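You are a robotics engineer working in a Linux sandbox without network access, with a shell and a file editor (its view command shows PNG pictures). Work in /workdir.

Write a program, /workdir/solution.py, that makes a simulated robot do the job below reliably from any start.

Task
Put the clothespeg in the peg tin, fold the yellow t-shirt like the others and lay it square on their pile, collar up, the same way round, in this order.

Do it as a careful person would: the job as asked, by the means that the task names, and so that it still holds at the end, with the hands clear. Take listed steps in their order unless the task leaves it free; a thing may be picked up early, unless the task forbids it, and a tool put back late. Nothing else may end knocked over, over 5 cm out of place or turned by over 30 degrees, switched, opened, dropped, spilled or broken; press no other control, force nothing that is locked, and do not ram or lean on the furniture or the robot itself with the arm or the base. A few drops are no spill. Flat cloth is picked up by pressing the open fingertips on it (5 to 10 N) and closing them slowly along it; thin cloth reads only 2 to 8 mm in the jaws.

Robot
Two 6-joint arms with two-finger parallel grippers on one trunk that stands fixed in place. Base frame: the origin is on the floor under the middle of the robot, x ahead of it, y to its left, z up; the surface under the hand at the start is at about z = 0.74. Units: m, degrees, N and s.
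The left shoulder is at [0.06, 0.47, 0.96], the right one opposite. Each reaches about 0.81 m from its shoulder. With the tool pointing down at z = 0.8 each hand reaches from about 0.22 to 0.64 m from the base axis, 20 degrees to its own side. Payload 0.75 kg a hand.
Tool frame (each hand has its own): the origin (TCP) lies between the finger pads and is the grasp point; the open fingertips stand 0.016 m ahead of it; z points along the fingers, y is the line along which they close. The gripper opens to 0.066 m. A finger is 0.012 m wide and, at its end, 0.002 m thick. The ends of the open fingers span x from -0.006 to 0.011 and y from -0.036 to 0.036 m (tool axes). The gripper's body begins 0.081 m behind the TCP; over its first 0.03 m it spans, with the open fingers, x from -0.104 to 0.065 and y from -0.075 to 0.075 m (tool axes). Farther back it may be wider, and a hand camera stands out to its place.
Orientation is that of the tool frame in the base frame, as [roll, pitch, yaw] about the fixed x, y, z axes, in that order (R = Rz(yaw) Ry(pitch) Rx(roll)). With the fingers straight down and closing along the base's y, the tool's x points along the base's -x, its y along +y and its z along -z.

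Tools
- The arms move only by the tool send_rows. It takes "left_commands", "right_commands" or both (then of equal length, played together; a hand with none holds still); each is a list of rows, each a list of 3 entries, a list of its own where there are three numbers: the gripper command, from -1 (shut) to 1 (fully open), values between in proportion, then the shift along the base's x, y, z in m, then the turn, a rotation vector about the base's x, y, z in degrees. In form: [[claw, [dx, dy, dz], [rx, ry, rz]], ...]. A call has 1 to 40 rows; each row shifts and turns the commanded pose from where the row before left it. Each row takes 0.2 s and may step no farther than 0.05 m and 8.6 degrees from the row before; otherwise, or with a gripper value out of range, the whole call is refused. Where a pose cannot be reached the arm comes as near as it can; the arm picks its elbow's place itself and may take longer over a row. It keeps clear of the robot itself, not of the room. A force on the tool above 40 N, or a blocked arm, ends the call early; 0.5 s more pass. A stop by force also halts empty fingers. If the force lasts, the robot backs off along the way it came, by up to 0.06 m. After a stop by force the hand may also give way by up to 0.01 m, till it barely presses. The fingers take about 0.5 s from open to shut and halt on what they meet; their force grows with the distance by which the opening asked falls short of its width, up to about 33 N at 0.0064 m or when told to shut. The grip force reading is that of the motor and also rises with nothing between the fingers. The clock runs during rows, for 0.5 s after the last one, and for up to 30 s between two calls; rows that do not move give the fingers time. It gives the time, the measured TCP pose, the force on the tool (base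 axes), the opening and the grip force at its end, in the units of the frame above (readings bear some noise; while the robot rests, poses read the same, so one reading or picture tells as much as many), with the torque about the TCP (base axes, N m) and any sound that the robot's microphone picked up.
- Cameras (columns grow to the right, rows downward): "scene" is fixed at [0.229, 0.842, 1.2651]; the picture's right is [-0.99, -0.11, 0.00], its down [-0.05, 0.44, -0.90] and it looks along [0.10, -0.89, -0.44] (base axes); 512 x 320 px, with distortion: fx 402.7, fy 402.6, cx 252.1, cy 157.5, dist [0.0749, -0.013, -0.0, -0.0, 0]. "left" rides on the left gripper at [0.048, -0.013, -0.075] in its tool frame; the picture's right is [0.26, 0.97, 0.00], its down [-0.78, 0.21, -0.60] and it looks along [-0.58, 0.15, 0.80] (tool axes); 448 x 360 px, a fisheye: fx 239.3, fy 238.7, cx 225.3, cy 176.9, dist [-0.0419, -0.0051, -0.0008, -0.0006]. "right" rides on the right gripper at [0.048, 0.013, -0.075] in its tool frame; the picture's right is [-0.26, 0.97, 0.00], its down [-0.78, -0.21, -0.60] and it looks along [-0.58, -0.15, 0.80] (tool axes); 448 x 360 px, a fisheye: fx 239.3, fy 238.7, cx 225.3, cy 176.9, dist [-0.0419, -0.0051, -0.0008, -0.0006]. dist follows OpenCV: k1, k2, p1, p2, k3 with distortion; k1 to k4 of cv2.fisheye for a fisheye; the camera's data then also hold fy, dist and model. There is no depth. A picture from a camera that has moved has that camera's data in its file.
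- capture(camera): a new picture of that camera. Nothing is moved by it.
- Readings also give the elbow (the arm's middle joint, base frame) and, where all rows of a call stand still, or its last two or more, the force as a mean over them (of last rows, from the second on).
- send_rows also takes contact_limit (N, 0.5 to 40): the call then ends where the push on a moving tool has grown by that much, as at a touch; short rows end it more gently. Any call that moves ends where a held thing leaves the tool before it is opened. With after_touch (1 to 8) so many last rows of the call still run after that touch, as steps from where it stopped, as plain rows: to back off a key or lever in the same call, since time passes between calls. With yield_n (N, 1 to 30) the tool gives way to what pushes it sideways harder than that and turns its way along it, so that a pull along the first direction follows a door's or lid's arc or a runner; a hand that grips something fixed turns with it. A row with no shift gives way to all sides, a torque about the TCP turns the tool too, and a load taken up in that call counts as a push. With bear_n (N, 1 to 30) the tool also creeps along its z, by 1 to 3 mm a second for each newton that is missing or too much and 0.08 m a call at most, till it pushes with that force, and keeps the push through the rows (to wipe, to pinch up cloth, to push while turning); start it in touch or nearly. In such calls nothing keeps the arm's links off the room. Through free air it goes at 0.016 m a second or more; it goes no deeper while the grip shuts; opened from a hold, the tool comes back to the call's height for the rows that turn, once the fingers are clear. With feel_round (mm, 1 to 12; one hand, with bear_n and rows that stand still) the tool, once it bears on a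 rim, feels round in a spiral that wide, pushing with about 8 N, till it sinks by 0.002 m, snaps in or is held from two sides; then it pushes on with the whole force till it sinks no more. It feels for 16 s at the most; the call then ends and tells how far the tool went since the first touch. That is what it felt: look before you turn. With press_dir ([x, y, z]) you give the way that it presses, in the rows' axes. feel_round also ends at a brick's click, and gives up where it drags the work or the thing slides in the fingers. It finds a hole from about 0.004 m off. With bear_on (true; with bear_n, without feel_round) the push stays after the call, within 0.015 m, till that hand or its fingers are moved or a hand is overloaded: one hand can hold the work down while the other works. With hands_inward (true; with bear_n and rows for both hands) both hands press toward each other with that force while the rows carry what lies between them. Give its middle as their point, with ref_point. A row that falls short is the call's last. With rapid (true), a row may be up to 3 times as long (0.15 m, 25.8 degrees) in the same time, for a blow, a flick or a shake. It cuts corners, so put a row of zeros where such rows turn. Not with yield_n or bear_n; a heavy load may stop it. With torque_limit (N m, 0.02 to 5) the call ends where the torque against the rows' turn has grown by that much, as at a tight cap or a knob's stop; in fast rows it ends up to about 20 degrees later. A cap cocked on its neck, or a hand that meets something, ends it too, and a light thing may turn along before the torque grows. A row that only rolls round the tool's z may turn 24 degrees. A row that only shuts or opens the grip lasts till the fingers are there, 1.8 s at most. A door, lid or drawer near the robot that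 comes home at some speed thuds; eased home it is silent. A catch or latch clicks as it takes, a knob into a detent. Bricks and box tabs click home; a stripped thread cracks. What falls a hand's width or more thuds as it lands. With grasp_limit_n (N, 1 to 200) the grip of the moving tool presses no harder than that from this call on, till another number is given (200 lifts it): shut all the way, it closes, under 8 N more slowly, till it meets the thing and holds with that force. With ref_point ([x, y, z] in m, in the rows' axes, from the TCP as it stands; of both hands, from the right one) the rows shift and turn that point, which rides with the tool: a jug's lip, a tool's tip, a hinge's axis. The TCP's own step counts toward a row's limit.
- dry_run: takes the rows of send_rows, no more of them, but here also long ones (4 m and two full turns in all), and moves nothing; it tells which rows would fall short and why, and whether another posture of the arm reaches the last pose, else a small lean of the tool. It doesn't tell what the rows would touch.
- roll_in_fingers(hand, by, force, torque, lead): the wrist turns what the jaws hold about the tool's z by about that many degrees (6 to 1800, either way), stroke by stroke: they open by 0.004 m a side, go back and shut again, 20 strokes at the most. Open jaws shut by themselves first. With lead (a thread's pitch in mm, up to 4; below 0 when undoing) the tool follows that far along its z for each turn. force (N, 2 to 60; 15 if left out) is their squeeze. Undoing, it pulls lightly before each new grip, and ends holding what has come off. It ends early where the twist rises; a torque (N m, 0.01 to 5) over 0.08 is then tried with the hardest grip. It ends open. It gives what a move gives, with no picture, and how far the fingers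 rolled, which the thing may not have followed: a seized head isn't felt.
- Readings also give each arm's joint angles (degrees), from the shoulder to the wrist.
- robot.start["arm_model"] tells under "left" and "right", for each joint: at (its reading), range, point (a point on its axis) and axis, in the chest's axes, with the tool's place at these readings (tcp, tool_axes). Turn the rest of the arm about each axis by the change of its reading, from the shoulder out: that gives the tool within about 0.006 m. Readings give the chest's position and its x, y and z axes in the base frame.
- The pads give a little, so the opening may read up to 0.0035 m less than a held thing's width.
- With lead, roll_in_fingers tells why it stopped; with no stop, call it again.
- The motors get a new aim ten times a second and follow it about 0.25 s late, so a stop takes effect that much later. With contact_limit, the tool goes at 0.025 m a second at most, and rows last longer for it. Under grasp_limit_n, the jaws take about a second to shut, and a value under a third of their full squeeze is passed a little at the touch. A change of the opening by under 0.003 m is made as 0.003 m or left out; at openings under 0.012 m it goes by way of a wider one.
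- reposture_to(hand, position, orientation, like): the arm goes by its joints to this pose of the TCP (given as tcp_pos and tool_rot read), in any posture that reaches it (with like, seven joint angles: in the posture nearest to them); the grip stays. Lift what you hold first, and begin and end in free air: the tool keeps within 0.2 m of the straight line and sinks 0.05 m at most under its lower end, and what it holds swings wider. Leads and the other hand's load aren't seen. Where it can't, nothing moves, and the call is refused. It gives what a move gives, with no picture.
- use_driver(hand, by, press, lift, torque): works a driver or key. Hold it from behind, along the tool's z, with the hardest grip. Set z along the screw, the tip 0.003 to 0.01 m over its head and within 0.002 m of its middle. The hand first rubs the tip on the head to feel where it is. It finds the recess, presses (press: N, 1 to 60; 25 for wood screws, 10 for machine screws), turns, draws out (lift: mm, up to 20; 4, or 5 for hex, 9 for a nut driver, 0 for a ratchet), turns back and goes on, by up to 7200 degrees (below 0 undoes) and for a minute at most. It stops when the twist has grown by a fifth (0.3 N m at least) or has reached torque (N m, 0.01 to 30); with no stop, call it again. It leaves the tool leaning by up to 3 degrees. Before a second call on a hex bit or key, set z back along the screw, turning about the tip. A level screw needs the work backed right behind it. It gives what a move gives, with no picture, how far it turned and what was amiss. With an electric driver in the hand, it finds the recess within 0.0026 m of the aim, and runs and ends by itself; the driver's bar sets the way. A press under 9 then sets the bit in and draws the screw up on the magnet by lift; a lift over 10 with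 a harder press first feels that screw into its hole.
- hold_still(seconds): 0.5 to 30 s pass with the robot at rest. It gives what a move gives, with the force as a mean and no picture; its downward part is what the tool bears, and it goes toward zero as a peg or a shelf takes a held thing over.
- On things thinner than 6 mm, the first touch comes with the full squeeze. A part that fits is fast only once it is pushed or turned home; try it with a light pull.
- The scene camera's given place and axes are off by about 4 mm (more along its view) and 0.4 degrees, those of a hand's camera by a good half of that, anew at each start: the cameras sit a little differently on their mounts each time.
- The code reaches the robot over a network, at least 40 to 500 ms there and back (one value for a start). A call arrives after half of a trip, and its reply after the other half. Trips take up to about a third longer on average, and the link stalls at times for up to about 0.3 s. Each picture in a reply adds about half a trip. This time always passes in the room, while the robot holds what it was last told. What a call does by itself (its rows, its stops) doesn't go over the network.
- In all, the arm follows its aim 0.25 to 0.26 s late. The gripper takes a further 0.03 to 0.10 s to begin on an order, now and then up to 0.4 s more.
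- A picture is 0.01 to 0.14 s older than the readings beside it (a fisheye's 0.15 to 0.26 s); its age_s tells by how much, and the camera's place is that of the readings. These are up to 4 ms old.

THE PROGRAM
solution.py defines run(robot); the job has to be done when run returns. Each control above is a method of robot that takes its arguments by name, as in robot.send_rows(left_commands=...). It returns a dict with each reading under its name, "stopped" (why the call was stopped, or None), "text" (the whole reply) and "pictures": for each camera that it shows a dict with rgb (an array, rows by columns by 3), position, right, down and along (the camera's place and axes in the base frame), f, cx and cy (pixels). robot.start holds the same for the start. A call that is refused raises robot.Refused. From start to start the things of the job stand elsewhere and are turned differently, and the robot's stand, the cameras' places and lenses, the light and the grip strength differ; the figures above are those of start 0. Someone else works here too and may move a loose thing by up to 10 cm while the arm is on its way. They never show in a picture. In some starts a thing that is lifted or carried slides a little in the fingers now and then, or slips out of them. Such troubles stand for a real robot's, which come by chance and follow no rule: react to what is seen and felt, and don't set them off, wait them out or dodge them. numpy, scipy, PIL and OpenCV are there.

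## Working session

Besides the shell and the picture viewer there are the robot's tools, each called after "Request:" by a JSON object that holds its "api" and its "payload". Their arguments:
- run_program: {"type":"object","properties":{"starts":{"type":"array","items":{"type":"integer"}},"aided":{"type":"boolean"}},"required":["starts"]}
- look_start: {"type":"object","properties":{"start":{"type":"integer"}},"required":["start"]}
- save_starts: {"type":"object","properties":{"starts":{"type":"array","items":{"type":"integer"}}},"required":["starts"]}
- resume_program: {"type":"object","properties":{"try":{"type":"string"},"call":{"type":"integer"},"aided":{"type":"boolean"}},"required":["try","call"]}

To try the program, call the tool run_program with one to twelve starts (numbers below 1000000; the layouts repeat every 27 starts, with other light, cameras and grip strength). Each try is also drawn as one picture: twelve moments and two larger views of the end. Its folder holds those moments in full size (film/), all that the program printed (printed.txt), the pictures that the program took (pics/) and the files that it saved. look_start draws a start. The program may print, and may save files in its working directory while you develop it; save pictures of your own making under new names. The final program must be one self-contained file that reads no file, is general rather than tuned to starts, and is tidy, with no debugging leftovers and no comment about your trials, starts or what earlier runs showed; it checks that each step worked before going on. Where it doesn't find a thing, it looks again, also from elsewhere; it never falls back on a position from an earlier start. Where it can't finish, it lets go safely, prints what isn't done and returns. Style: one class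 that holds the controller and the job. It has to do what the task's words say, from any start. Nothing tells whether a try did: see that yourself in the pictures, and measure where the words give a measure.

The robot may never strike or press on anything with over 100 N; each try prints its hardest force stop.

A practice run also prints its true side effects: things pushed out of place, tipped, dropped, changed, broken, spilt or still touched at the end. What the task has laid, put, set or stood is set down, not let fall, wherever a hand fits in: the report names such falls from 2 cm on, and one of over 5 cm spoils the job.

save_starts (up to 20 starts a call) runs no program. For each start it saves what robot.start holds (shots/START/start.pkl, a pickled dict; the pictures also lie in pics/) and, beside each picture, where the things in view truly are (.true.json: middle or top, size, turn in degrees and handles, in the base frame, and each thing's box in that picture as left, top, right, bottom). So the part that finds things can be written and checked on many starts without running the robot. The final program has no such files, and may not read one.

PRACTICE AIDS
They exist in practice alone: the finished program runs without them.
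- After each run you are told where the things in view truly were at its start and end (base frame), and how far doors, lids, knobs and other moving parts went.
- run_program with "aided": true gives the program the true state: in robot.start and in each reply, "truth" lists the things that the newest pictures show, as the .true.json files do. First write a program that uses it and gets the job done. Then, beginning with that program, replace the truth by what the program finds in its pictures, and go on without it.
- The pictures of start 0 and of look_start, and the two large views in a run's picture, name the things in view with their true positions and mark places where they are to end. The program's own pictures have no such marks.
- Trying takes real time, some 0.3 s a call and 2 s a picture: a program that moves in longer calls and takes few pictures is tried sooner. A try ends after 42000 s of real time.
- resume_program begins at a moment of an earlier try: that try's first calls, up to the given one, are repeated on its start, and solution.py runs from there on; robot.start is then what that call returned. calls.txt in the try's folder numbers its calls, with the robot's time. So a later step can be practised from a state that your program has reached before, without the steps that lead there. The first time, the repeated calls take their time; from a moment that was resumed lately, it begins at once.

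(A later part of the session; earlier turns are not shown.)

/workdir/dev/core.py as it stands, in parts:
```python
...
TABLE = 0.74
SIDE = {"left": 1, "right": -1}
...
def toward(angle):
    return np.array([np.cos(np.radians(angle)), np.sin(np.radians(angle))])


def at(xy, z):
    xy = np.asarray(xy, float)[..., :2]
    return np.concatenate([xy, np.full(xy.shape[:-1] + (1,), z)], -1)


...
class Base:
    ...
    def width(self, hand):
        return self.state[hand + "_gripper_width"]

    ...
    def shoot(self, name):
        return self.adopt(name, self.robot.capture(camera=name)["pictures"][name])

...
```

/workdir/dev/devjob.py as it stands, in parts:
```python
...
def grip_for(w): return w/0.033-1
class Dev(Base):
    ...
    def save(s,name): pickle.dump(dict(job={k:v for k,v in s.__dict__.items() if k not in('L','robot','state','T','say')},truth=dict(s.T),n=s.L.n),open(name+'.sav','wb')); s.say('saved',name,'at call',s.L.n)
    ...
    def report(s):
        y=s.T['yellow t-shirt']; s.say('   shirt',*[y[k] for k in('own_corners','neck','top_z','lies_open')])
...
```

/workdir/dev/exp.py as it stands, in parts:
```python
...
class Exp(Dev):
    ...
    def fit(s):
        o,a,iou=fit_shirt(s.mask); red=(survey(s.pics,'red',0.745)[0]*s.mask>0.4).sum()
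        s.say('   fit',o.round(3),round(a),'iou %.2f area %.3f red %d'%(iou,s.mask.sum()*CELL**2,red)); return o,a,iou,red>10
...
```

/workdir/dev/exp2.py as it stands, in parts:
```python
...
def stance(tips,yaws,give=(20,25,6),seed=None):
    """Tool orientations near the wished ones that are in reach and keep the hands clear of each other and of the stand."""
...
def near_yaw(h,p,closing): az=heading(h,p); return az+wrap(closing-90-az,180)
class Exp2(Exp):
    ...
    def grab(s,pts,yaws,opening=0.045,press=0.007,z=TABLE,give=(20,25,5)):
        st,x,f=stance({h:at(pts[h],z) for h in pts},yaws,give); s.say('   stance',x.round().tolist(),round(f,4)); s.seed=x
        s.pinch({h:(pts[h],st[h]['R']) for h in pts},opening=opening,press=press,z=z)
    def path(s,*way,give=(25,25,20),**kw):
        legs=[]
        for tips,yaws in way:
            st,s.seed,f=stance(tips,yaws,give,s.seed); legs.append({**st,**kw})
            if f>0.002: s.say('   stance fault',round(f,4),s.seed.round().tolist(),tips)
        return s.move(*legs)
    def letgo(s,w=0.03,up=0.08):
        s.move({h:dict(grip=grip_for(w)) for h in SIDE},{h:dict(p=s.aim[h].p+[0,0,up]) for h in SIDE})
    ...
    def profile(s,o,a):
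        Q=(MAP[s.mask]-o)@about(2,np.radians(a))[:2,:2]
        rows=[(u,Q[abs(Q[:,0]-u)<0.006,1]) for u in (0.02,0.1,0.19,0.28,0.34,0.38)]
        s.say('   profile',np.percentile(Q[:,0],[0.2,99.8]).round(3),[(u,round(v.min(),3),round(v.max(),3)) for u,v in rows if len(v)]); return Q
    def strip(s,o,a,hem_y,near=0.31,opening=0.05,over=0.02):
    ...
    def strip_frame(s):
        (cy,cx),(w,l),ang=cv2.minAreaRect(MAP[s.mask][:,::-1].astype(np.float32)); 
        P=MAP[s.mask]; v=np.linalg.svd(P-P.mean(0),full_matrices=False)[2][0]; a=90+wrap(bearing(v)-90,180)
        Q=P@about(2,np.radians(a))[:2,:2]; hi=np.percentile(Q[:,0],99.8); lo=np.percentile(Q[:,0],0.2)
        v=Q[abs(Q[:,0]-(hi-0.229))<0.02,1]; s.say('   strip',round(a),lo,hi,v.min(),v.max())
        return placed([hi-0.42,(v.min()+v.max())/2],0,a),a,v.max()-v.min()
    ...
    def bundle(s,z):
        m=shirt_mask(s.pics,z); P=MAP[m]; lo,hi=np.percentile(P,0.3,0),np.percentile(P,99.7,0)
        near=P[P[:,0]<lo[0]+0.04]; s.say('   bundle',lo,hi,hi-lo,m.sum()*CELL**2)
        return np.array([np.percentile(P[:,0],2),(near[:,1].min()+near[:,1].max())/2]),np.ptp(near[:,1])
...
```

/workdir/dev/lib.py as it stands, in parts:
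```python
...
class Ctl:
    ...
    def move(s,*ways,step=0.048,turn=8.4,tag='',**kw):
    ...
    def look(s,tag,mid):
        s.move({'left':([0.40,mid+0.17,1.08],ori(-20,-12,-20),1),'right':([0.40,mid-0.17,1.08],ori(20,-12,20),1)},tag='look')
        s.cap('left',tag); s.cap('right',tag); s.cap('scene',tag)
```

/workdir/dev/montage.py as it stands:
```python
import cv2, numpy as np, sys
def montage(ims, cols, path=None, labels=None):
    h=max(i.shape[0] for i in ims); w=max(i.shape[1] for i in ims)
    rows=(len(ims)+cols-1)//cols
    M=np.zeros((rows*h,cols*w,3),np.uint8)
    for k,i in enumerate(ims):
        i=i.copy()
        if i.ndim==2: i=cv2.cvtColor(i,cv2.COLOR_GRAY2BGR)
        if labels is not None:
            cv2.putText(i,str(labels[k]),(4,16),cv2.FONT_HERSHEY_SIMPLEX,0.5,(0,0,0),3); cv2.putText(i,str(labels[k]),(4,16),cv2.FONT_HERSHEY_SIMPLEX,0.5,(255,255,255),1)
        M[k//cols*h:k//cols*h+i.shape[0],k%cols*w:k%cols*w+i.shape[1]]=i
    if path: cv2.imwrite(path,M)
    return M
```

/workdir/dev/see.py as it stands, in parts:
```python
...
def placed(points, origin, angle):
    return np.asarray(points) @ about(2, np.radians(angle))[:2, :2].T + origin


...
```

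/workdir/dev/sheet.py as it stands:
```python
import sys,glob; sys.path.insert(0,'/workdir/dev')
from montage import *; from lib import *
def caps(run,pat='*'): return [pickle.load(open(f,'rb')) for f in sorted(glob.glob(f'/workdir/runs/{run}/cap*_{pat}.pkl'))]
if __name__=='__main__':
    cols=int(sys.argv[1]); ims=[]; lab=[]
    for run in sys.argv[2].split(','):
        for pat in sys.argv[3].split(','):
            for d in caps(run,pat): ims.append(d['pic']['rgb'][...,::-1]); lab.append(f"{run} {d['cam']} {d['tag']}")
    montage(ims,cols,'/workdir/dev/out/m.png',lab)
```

```bash
cd /workdir; cut -c1-230 runs/014_start21/log.txt; python3 dev/view.py 3 014_start21 'bundle,empty' "(0.24,0.66),(-0.2,0.3),0.001"; cp dev/out/m.png dev/out/m1.png; python3 dev/sheet.py 3 014_start21 'scene_raise,scene_turn,scene_down,scene_bundle'; python3 -c "
import cv2,numpy as np
a=cv2.imread('dev/out/m.png'); b=cv2.imread('dev/out/m1.png')[:,:500]; b=cv2.resize(b,None,fx=320/b.shape[0],fy=320/b.shape[0]); a[-320:,-b.shape[1]:]=b; cv2.imwrite('dev/out/m.png',a)"
```

```text
   strip 89 -0.1757888161896676 0.2563870711036749 -0.4957776928790242 -0.3235074997699336
   stance [5.0, 23.0, -2.0, 0.0, 14.0, 9.0] 0.0001
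#91 hover [172.8 s,10 rows,real 5]  | l [0.337,0.027,0.802] e[2,1,1] lean 24 F[0,-1,1] w65.8 | r [0.472,0.022,0.802] e[0,-2,0] lean 17 F[1,1,2] w66.1
#92 pinch [175.4 s,5 rows,real 30]  | l [0.334,0.028,0.747] e[8,-4,17] lean 26 F[0,1,16] w7.3 | r [0.47,0.022,0.747] e[7,1,16] lean 19 F[-4,-7,11] w6.2
#93 raise [177.4 s,4 rows,real 31]  | l [0.337,0.027,0.876] e[-2,6,-18] lean 10 F[0,0,-2] w6.7 | r [0.478,0.02,0.875] e[-5,-3,-25] lean 17 F[0,0,-4] w3.4
#95 raise [179.7 s,3 rows,real 28]  | l [0.336,0.027,1.014] e[4,1,-19] lean 14 F[0,0,-2] w6.7 | r [0.475,0.019,1.013] e[2,0,-23] lean 27 F[-1,-1,-2] w3.4
   shirt [[0.319, 0.019, 0.783], [0.484, 0.015, 0.783], [0.412, 0.02, 0.813], [0.411, 0.044, 0.838]] [0.398, 0.054, 0.773] 1.0 0.11
#97 turn [184.1 s,13 rows,real 55]  | l [0.542,0.143,1.015] e[-1,-3,-5] lean 12 F[-8,4,-2] w6.2 | r [0.54,-0.008,1.012] e[-3,5,-6] lean 35 F[-2,-1,-1] w3.1
   shirt [[0.531, 0.172, 0.798], [0.529, 0.012, 0.806], [0.515, 0.071, 0.837], [0.544, 0.075, 0.85]] [0.557, 0.074, 0.79] 1.013 0.12
#99 down [188.8 s,13 rows,real 47]  | l [0.331,0.144,0.784] e[1,1,-5] lean 13 F[4,-4,-2] w6.2 | r [0.331,-0.001,0.784] e[-1,-2,-8] lean 1 F[4,7,-1] w3.1
   shirt [[0.502, 0.177, 0.742], [0.476, -0.05, 0.756], [0.494, 0.057, 0.749], [0.472, 0.089, 0.744]] [0.53, 0.081, 0.742] 0.782 0.32
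#101 down [192.6 s,6 rows,real 39]  | l [0.351,0.204,0.944] e[-3,-1,-10] lean 14 F[0,-1,-2] w25.2 | r [0.351,-0.061,0.944] e[-1,0,-12] lean 0 F[0,2,-1] w24.9
#102 bundle [196.7 s,15 rows,real 7]  | l [0.37,0.24,1.12] e[0,-2,-2] lean 1 F[-4,3,-3] w66.1 | r [0.37,-0.1,1.12] e[1,5,-1] lean 3 F[2,2,2] w65.8
#105 bundle [199.6 s,4 rows,real 4]  | l [0.52,0.26,1.08] e[1,1,-5] lean 11 F[-2,1,0] w66.1 | r [0.52,-0.12,1.08] e[3,1,0] lean 20 F[-2,0,0] w65.8
   shirt [[0.501, 0.178, 0.742], [0.476, -0.05, 0.755], [0.495, 0.057, 0.749], [0.473, 0.089, 0.743]] [0.531, 0.082, 0.742] 0.779 0.34
   bundle [ 0.308636 -0.048   ] [0.54 0.2 ] [0.231364 0.248   ] 0.048864
saved bundle at call 108
```

View /workdir/dev/out/m.png

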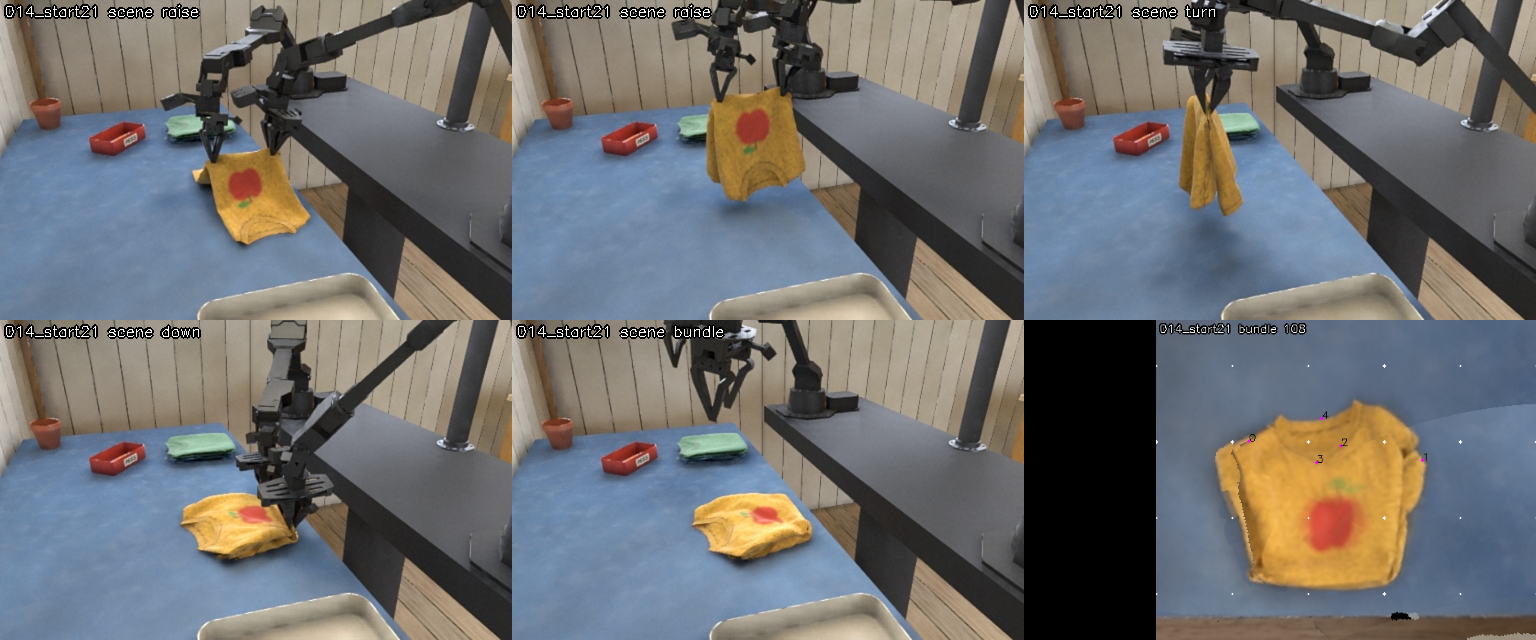

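```bash
cd /workdir; cat >> dev/exp2.py <<'EOF'
    def halve(s,M,a,w,way,opening=0.064):
        half=w/2-0.02
        def pair(d,z,more=0.003): return {h:at(M+toward(a)*d+toward(a+90)*(half+more)*SIDE[h],TABLE+z) for h in SIDE},{h:0 for h in SIDE}
        pts,yaws=pair(0,0,0)
        s.grab({h:pts[h][:2] for h in SIDE},yaws,opening,0.009,z=TABLE+0.002,give=(20,25,8))
        if min(s.width(h) for h in SIDE)<0.0012: s.say('EMPTY'); s.letgo(); return False
        for part in way:
            s.tag('halve'); s.path(*[pair(*p) for p in part],step=0.035); s.shoot('scene'); s.report()
        s.move({h:dict(grip=grip_for(0.025)) for h in SIDE},{h:dict(p=s.aim[h].p+[0,0,0.07]) for h in SIDE},{h:dict(p=s.aim[h].p+[0,0.08*SIDE[h],0.18]) for h in SIDE}); return True
EOF
cat > solution.py <<'EOF'
import sys; sys.path.insert(0,'/workdir/dev')
from exp2 import *
def run(robot):
    s=Exp2(robot,'/workdir/runs/013_start21/strip.sav'); s.mid=-0.03
    o,a,w=s.strip_frame()
    s.halve(placed([0.42-0.226,0],o,a),a,w,[[(0.0,0.06),(0.05,0.16)],[(-0.06,0.14)],[(-0.15,0.09)],[(-0.235,0.045)]]); s.look('bundle'); s.bundle(0.755); s.save('bundle')
EOF
cat > dev/show.sh <<'EOF'
#!/bin/bash
# show.sh RUN mosaic_tags raw_tags [grid]
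cd /workdir; python3 dev/view.py 3 $1 "$2" "${4:-(0.24,0.66),(-0.3,0.3),0.00125}"; cp dev/out/m.png dev/out/m1.png; python3 dev/sheet.py 3 $1 "$3"
python3 -c "
import cv2,numpy as np
a=cv2.imread('dev/out/m.png'); b=cv2.imread('dev/out/m1.png'); W=max(a.shape[1],b.shape[1]); pad=lambda x:np.pad(x,((0,0),(0,W-x.shape[1]),(0,0))); cv2.imwrite('dev/out/m.png',np.vstack([pad(a),pad(b)]))"
EOF
chmod +x dev/show.sh
```

```text
(no output)
```

Request:
{"api": "resume_program", "payload": {"try": "013_start21", "call": 90, "aided": true}}

```text
start 21: the program ran to its end; ended at 195 s after 19 calls; force stops 0; side effects: none; picture: runs/015_start21/film.png
truly, at the start (base frame, m): clothespeg middle [0.498, 0.077, 0.748], turned 50.0 degrees; wash tin top [0.675, -0.385, 0.744], turned -129.0 degrees; yellow t-shirt middle [0.453, 0.358, 0.777], its own corners (two of the hem, then the upper outer ends) [[0.438, 0.338, 0.745], [0.445, 0.389, 0.746], [0.416, 0.441, 0.745], [0.505, 0.313, 0.745]], the middle of its top edge [0.449, 0.384, 0.813], 18% lying open; washing tray middle [0.449, 0.366, 0.76], turned -89.0 degrees; folded green t-shirt middle [0.424, -0.405, 0.771], turned -94.0 degrees; folded blue t-shirt middle [0.434, -0.417, 0.75], turned -96.0 degrees
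truly, at the end (base frame, m): clothespeg middle [0.672, -0.39, 0.752], turned -129.0 degrees; wash tin top [0.675, -0.385, 0.744], turned -129.0 degrees; yellow t-shirt middle [0.401, -0.133, 0.755], its own corners (two of the hem, then the upper outer ends) [[0.342, -0.138, 0.741], [0.454, -0.132, 0.741], [0.396, -0.083, 0.748], [0.41, -0.087, 0.753]], the middle of its top edge [0.402, -0.01, 0.742], 29% lying open; folded green t-shirt middle [0.424, -0.405, 0.771], turned -94.0 degrees; folded blue t-shirt middle [0.434, -0.417, 0.75], turned -96.0 degrees; peg tin middle [0.675, -0.385, 0.762], turned -129.0 degrees
```

```bash
cd /workdir; r=$(ls runs | tail -1); cut -c1-230 runs/$r/log.txt; dev/show.sh $r bundle scene_halve,scene_bundle
```

```text
   strip 89 -0.1757888161896676 0.2563870711036749 -0.4957776928790242 -0.3235074997699336
   stance [5.0, 23.0, -2.0, 0.0, 14.0, 9.0] 0.0001
#91 hover [172.9 s,10 rows,real 6]  | l [0.338,0.027,0.802] e[1,1,2] lean 24 F[1,-1,1] w65.8 | r [0.472,0.022,0.802] e[0,0,1] lean 17 F[1,1,2] w66.1
#92 pinch [175.5 s,5 rows,real 35]  | l [0.335,0.028,0.747] e[8,-4,17] lean 25 F[1,-2,16] w6.7 | r [0.471,0.02,0.747] e[8,2,15] lean 19 F[3,2,13] w3.4
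#93 halve [177.8 s,6 rows,real 34]  | l [0.337,0.076,0.915] e[0,0,-11] lean 15 F[3,-4,-1] w6.2 | r [0.475,0.068,0.914] e[-1,-3,-26] lean 28 F[2,2,-2] w3.4
   shirt [[0.327, -0.015, 0.741], [0.44, -0.034, 0.742], [0.389, 0.086, 0.746], [0.408, 0.109, 0.755]] [0.386, 0.201, 0.742] 0.908 0.3
#95 halve [180.2 s,4 rows,real 24]  | l [0.337,-0.033,0.896] e[3,6,-6] lean 13 F[-3,6,0] w6.2 | r [0.477,-0.037,0.896] e[-1,1,-17] lean 7 F[7,8,-1] w3.1
   shirt [[0.332, -0.035, 0.742], [0.445, -0.042, 0.742], [0.386, 0.02, 0.746], [0.405, 0.027, 0.753]] [0.39, 0.112, 0.742] 0.892 0.22
#97 halve [182.6 s,3 rows,real 26]  | l [0.336,-0.119,0.845] e[3,6,-8] lean 18 F[-2,4,0] w5.9 | r [0.477,-0.125,0.846] e[-3,-1,-12] lean 1 F[6,6,-2] w3.1
   shirt [[0.341, -0.071, 0.741], [0.45, -0.073, 0.742], [0.394, -0.016, 0.747], [0.411, -0.019, 0.752]] [0.404, 0.063, 0.742] 0.839 0.26
#99 halve [185.0 s,4 rows,real 69]  | l [0.334,-0.199,0.797] e[3,8,-11] lean 41 F[-3,9,1] w5.6 | r [0.476,-0.21,0.801] e[-3,0,-9] lean 1 F[5,3,-3] w3.1
   shirt [[0.342, -0.138, 0.741], [0.454, -0.132, 0.741], [0.395, -0.083, 0.748], [0.41, -0.088, 0.753]] [0.402, -0.01, 0.742] 0.794 0.27
#101 halve [188.4 s,6 rows,real 111]  | l [0.334,-0.119,0.977] e[1,-3,-19] lean 42 F[3,-7,0] w24.6 | r [0.476,-0.29,0.981] e[-1,1,-11] lean 2 F[0,1,-2] w25.2
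#102 bundle [190.7 s,7 rows,real 10]  | l [0.37,0.14,1.12] e[4,-2,-4] lean 1 F[-4,3,-3] w66.1 | r [0.37,-0.2,1.12] e[5,3,-8] lean 1 F[0,0,-4] w65.8
#105 bundle [193.5 s,4 rows,real 4]  | l [0.52,0.16,1.08] e[2,1,-4] lean 14 F[0,0,1] w66.1 | r [0.52,-0.22,1.08] e[1,0,-3] lean 11 F[-7,-4,-3] w65.8
   shirt [[0.342, -0.138, 0.741], [0.454, -0.132, 0.741], [0.396, -0.083, 0.748], [0.41, -0.087, 0.753]] [0.402, -0.01, 0.742] 0.784 0.29
   bundle [ 0.296 -0.228] [0.500896 0.004896] [0.204896 0.232896] 0.041488
saved bundle at call 108
```

View /workdir/dev/out/m.png

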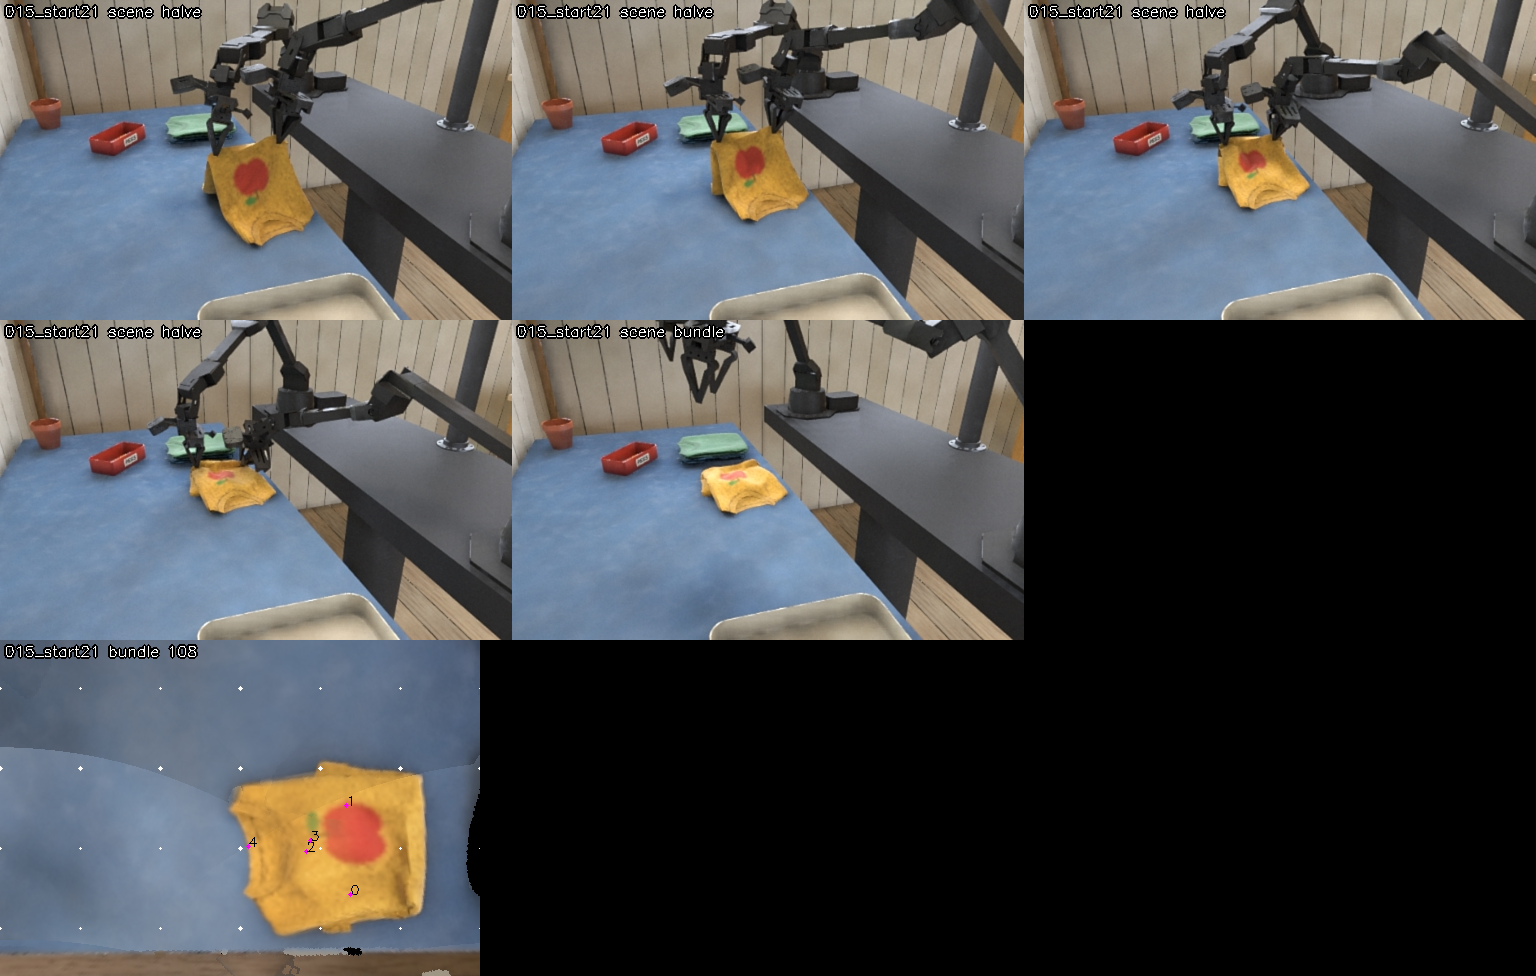

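```bash
cd /workdir; cat >> dev/exp2.py <<'EOF'
    def wide(s,o,a,end,half=0.118,line=0.198):
        M=placed([line,0],o,a)
        def pair(c,z,more=0.004): return {h:at(np.array(c)+toward(a-90)*(half+more)*SIDE[h],TABLE+z) for h in SIDE},{h:a-90 for h in SIDE}
        pts,yaws=pair(M,0,0); s.grab({h:pts[h][:2] for h in SIDE},yaws,0.055,0.008,give=(20,25,5))
        if min(s.width(h) for h in SIDE)<0.0012: s.say('EMPTY'); s.letgo(); return False
        e=np.array(end); u=toward(a); s.tag('wide'); s.path(pair(M,0.08),pair(e+u*0.16,0.27),pair(e+u*0.21,0.25)); s.shoot('scene'); s.report()
        s.path(pair(e+u*0.21,0.215),pair(e+u*0.13,0.155),pair(e+u*0.05,0.075),pair(e,0.022),step=0.035); s.shoot('scene')
        s.letgo(0.025); return True
    def tuck(s,o,a,U,near=0.32,opening=0.06,top=TABLE):
        k=1 if toward(a+90)[0]<0 else -1
        pts={h:placed([U[h],0.093*k],o,a) for h in SIDE}
        for press in (0.009,0.013):
            s.grab(pts,{h:near_yaw(h,pts[h],a+90) for h in SIDE},opening,press=press,z=TABLE+0.002)
            if min(s.width(h) for h in SIDE)>0.005: break
            s.letgo(0.06,0.05)
        else: s.grab(pts,{h:near_yaw(h,pts[h],a+90) for h in SIDE},opening,press=0.011,z=TABLE+0.002)
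        y={h:pts[h][1] for h in SIDE}; yaws={'left':-90,'right':90}; far=near+0.186
        def line(x,z,spread=0.005): return {h:np.array([x,y[h]+spread*SIDE[h],top+z]) for h in SIDE},yaws
        s.tag('tuck'); s.seed=None
        s.move({h:dict(p=at(s.aim[h].p,0.85)) for h in SIDE})
        s.path(line(far-0.13,0.39,0.002),line(far-0.142,0.36)); s.shoot('scene'); s.report()
        s.path(line(far-0.135,0.325),line(far+0.0,0.195),step=0.035); s.shoot('scene'); s.report()
        s.path(line(far-0.09,0.125),line(near+0.008,0.026),step=0.035); s.shoot('scene')
        s.letgo(0.03)
EOF
cat > solution.py <<'EOF'
import sys; sys.path.insert(0,'/workdir/dev')
from exp2 import *
def run(robot):
    s=Exp2(robot,'/workdir/runs/012_start21/flat.sav'); s.mid=0.05
    if not s.wide(np.array([0.498,-0.18]),90,(0.47,-0.04)): return
    s.look('half'); s.save('half'); o,a,iou,_=s.fit(); Q=s.profile(o,a)
    lo=Q[abs(abs(Q[:,1])-0.093)<0.01,0].min(); s.say('   fold at',lo)
    s.tuck(o,a,{'left':0.376,'right':lo+0.022}); s.look('bundle'); s.bundle(0.757); s.save('bundle')
EOF
cat > dev/t.py <<'EOF'
import sys,time; sys.path.insert(0,'/workdir/dev')
from exp2 import *
def pair(c,z,half=0.12): return {h:at(np.array(c)+toward(0)*half*SIDE[h],TABLE+z) for h in SIDE},{h:0 for h in SIDE}
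x=None
for c,z,g in (((0.498,0.018),0,(20,25,5)),((0.47,0.17),0.25,(25,25,20)),((0.47,-0.04),0.022,(25,25,20))):
    st,x,f=stance(*pair(c,z),g,x); print(x.round(),round(f,4))
st,x,f=stance({'left':np.array([0.38,0.13,0.742]),'right':np.array([0.38,-0.03,0.742])},{'left':-90,'right':90},(20,25,5)); print(x.round(),f)
st,x,f=stance({'left':np.array([0.38,0.13,0.742]),'right':np.array([0.38,-0.03,0.742])},{'left':90,'right':90},(20,25,5)); print(x.round(),f)
EOF
python3 dev/t.py
```

```text
[  2.  43. -23.  -3.  15.  -0.] 0.0018
[ 0. 17. -6.  0. 19. 38.] 0.0001
[  0.  32. -36.   0.   0.   0.] 0.0019
[  0. -16.   0.   0. -16.   0.] 0.05334730316826036
[ 0. -3.  0.  0.  8.  0.] 4.059532912746924e-05
```

```bash
cd /workdir; ls; ls dev runs; cat solution.py; wc -l dev/*.py
```

```text
dev
pics
runs
shots
solution.py
start0
dev:
__pycache__
core.py
devjob.py
exp.py
exp2.py
lib.py
montage.py
orth.py
out
reg.py
see.py
sheet.py
show.sh
stiff.py
t.py
view.py

runs:
002_start1
004_start0
005_start2
005_start21
005_start8
006_start0
006_start1
006_start12
006_start2
006_start21
006_start7
007_start22
007_start24
007_start4
008_start19
008_start21
008_start7
009_start19
010_start21
011_start1
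011_start10
011_start12
012_start21
013_start21
014_start21
015_start21
import sys; sys.path.insert(0,'/workdir/dev')
from exp2 import *
def run(robot):
    s=Exp2(robot,'/workdir/runs/012_start21/flat.sav'); s.mid=0.05
    if not s.wide(np.array([0.498,-0.18]),90,(0.47,-0.04)): return
    s.look('half'); s.save('half'); o,a,iou,_=s.fit(); Q=s.profile(o,a)
    lo=Q[abs(abs(Q[:,1])-0.093)<0.01,0].min(); s.say('   fold at',lo)
    s.tuck(o,a,{'left':0.376,'right':lo+0.022}); s.look('bundle'); s.bundle(0.757); s.save('bundle')
  365 dev/core.py
  113 dev/devjob.py
   50 dev/exp.py
  140 dev/exp2.py
  177 dev/lib.py
   13 dev/montage.py
   19 dev/orth.py
   72 dev/reg.py
   89 dev/see.py
    9 dev/sheet.py
   28 dev/stiff.py
    8 dev/t.py
   37 dev/view.py
 1120 total
```

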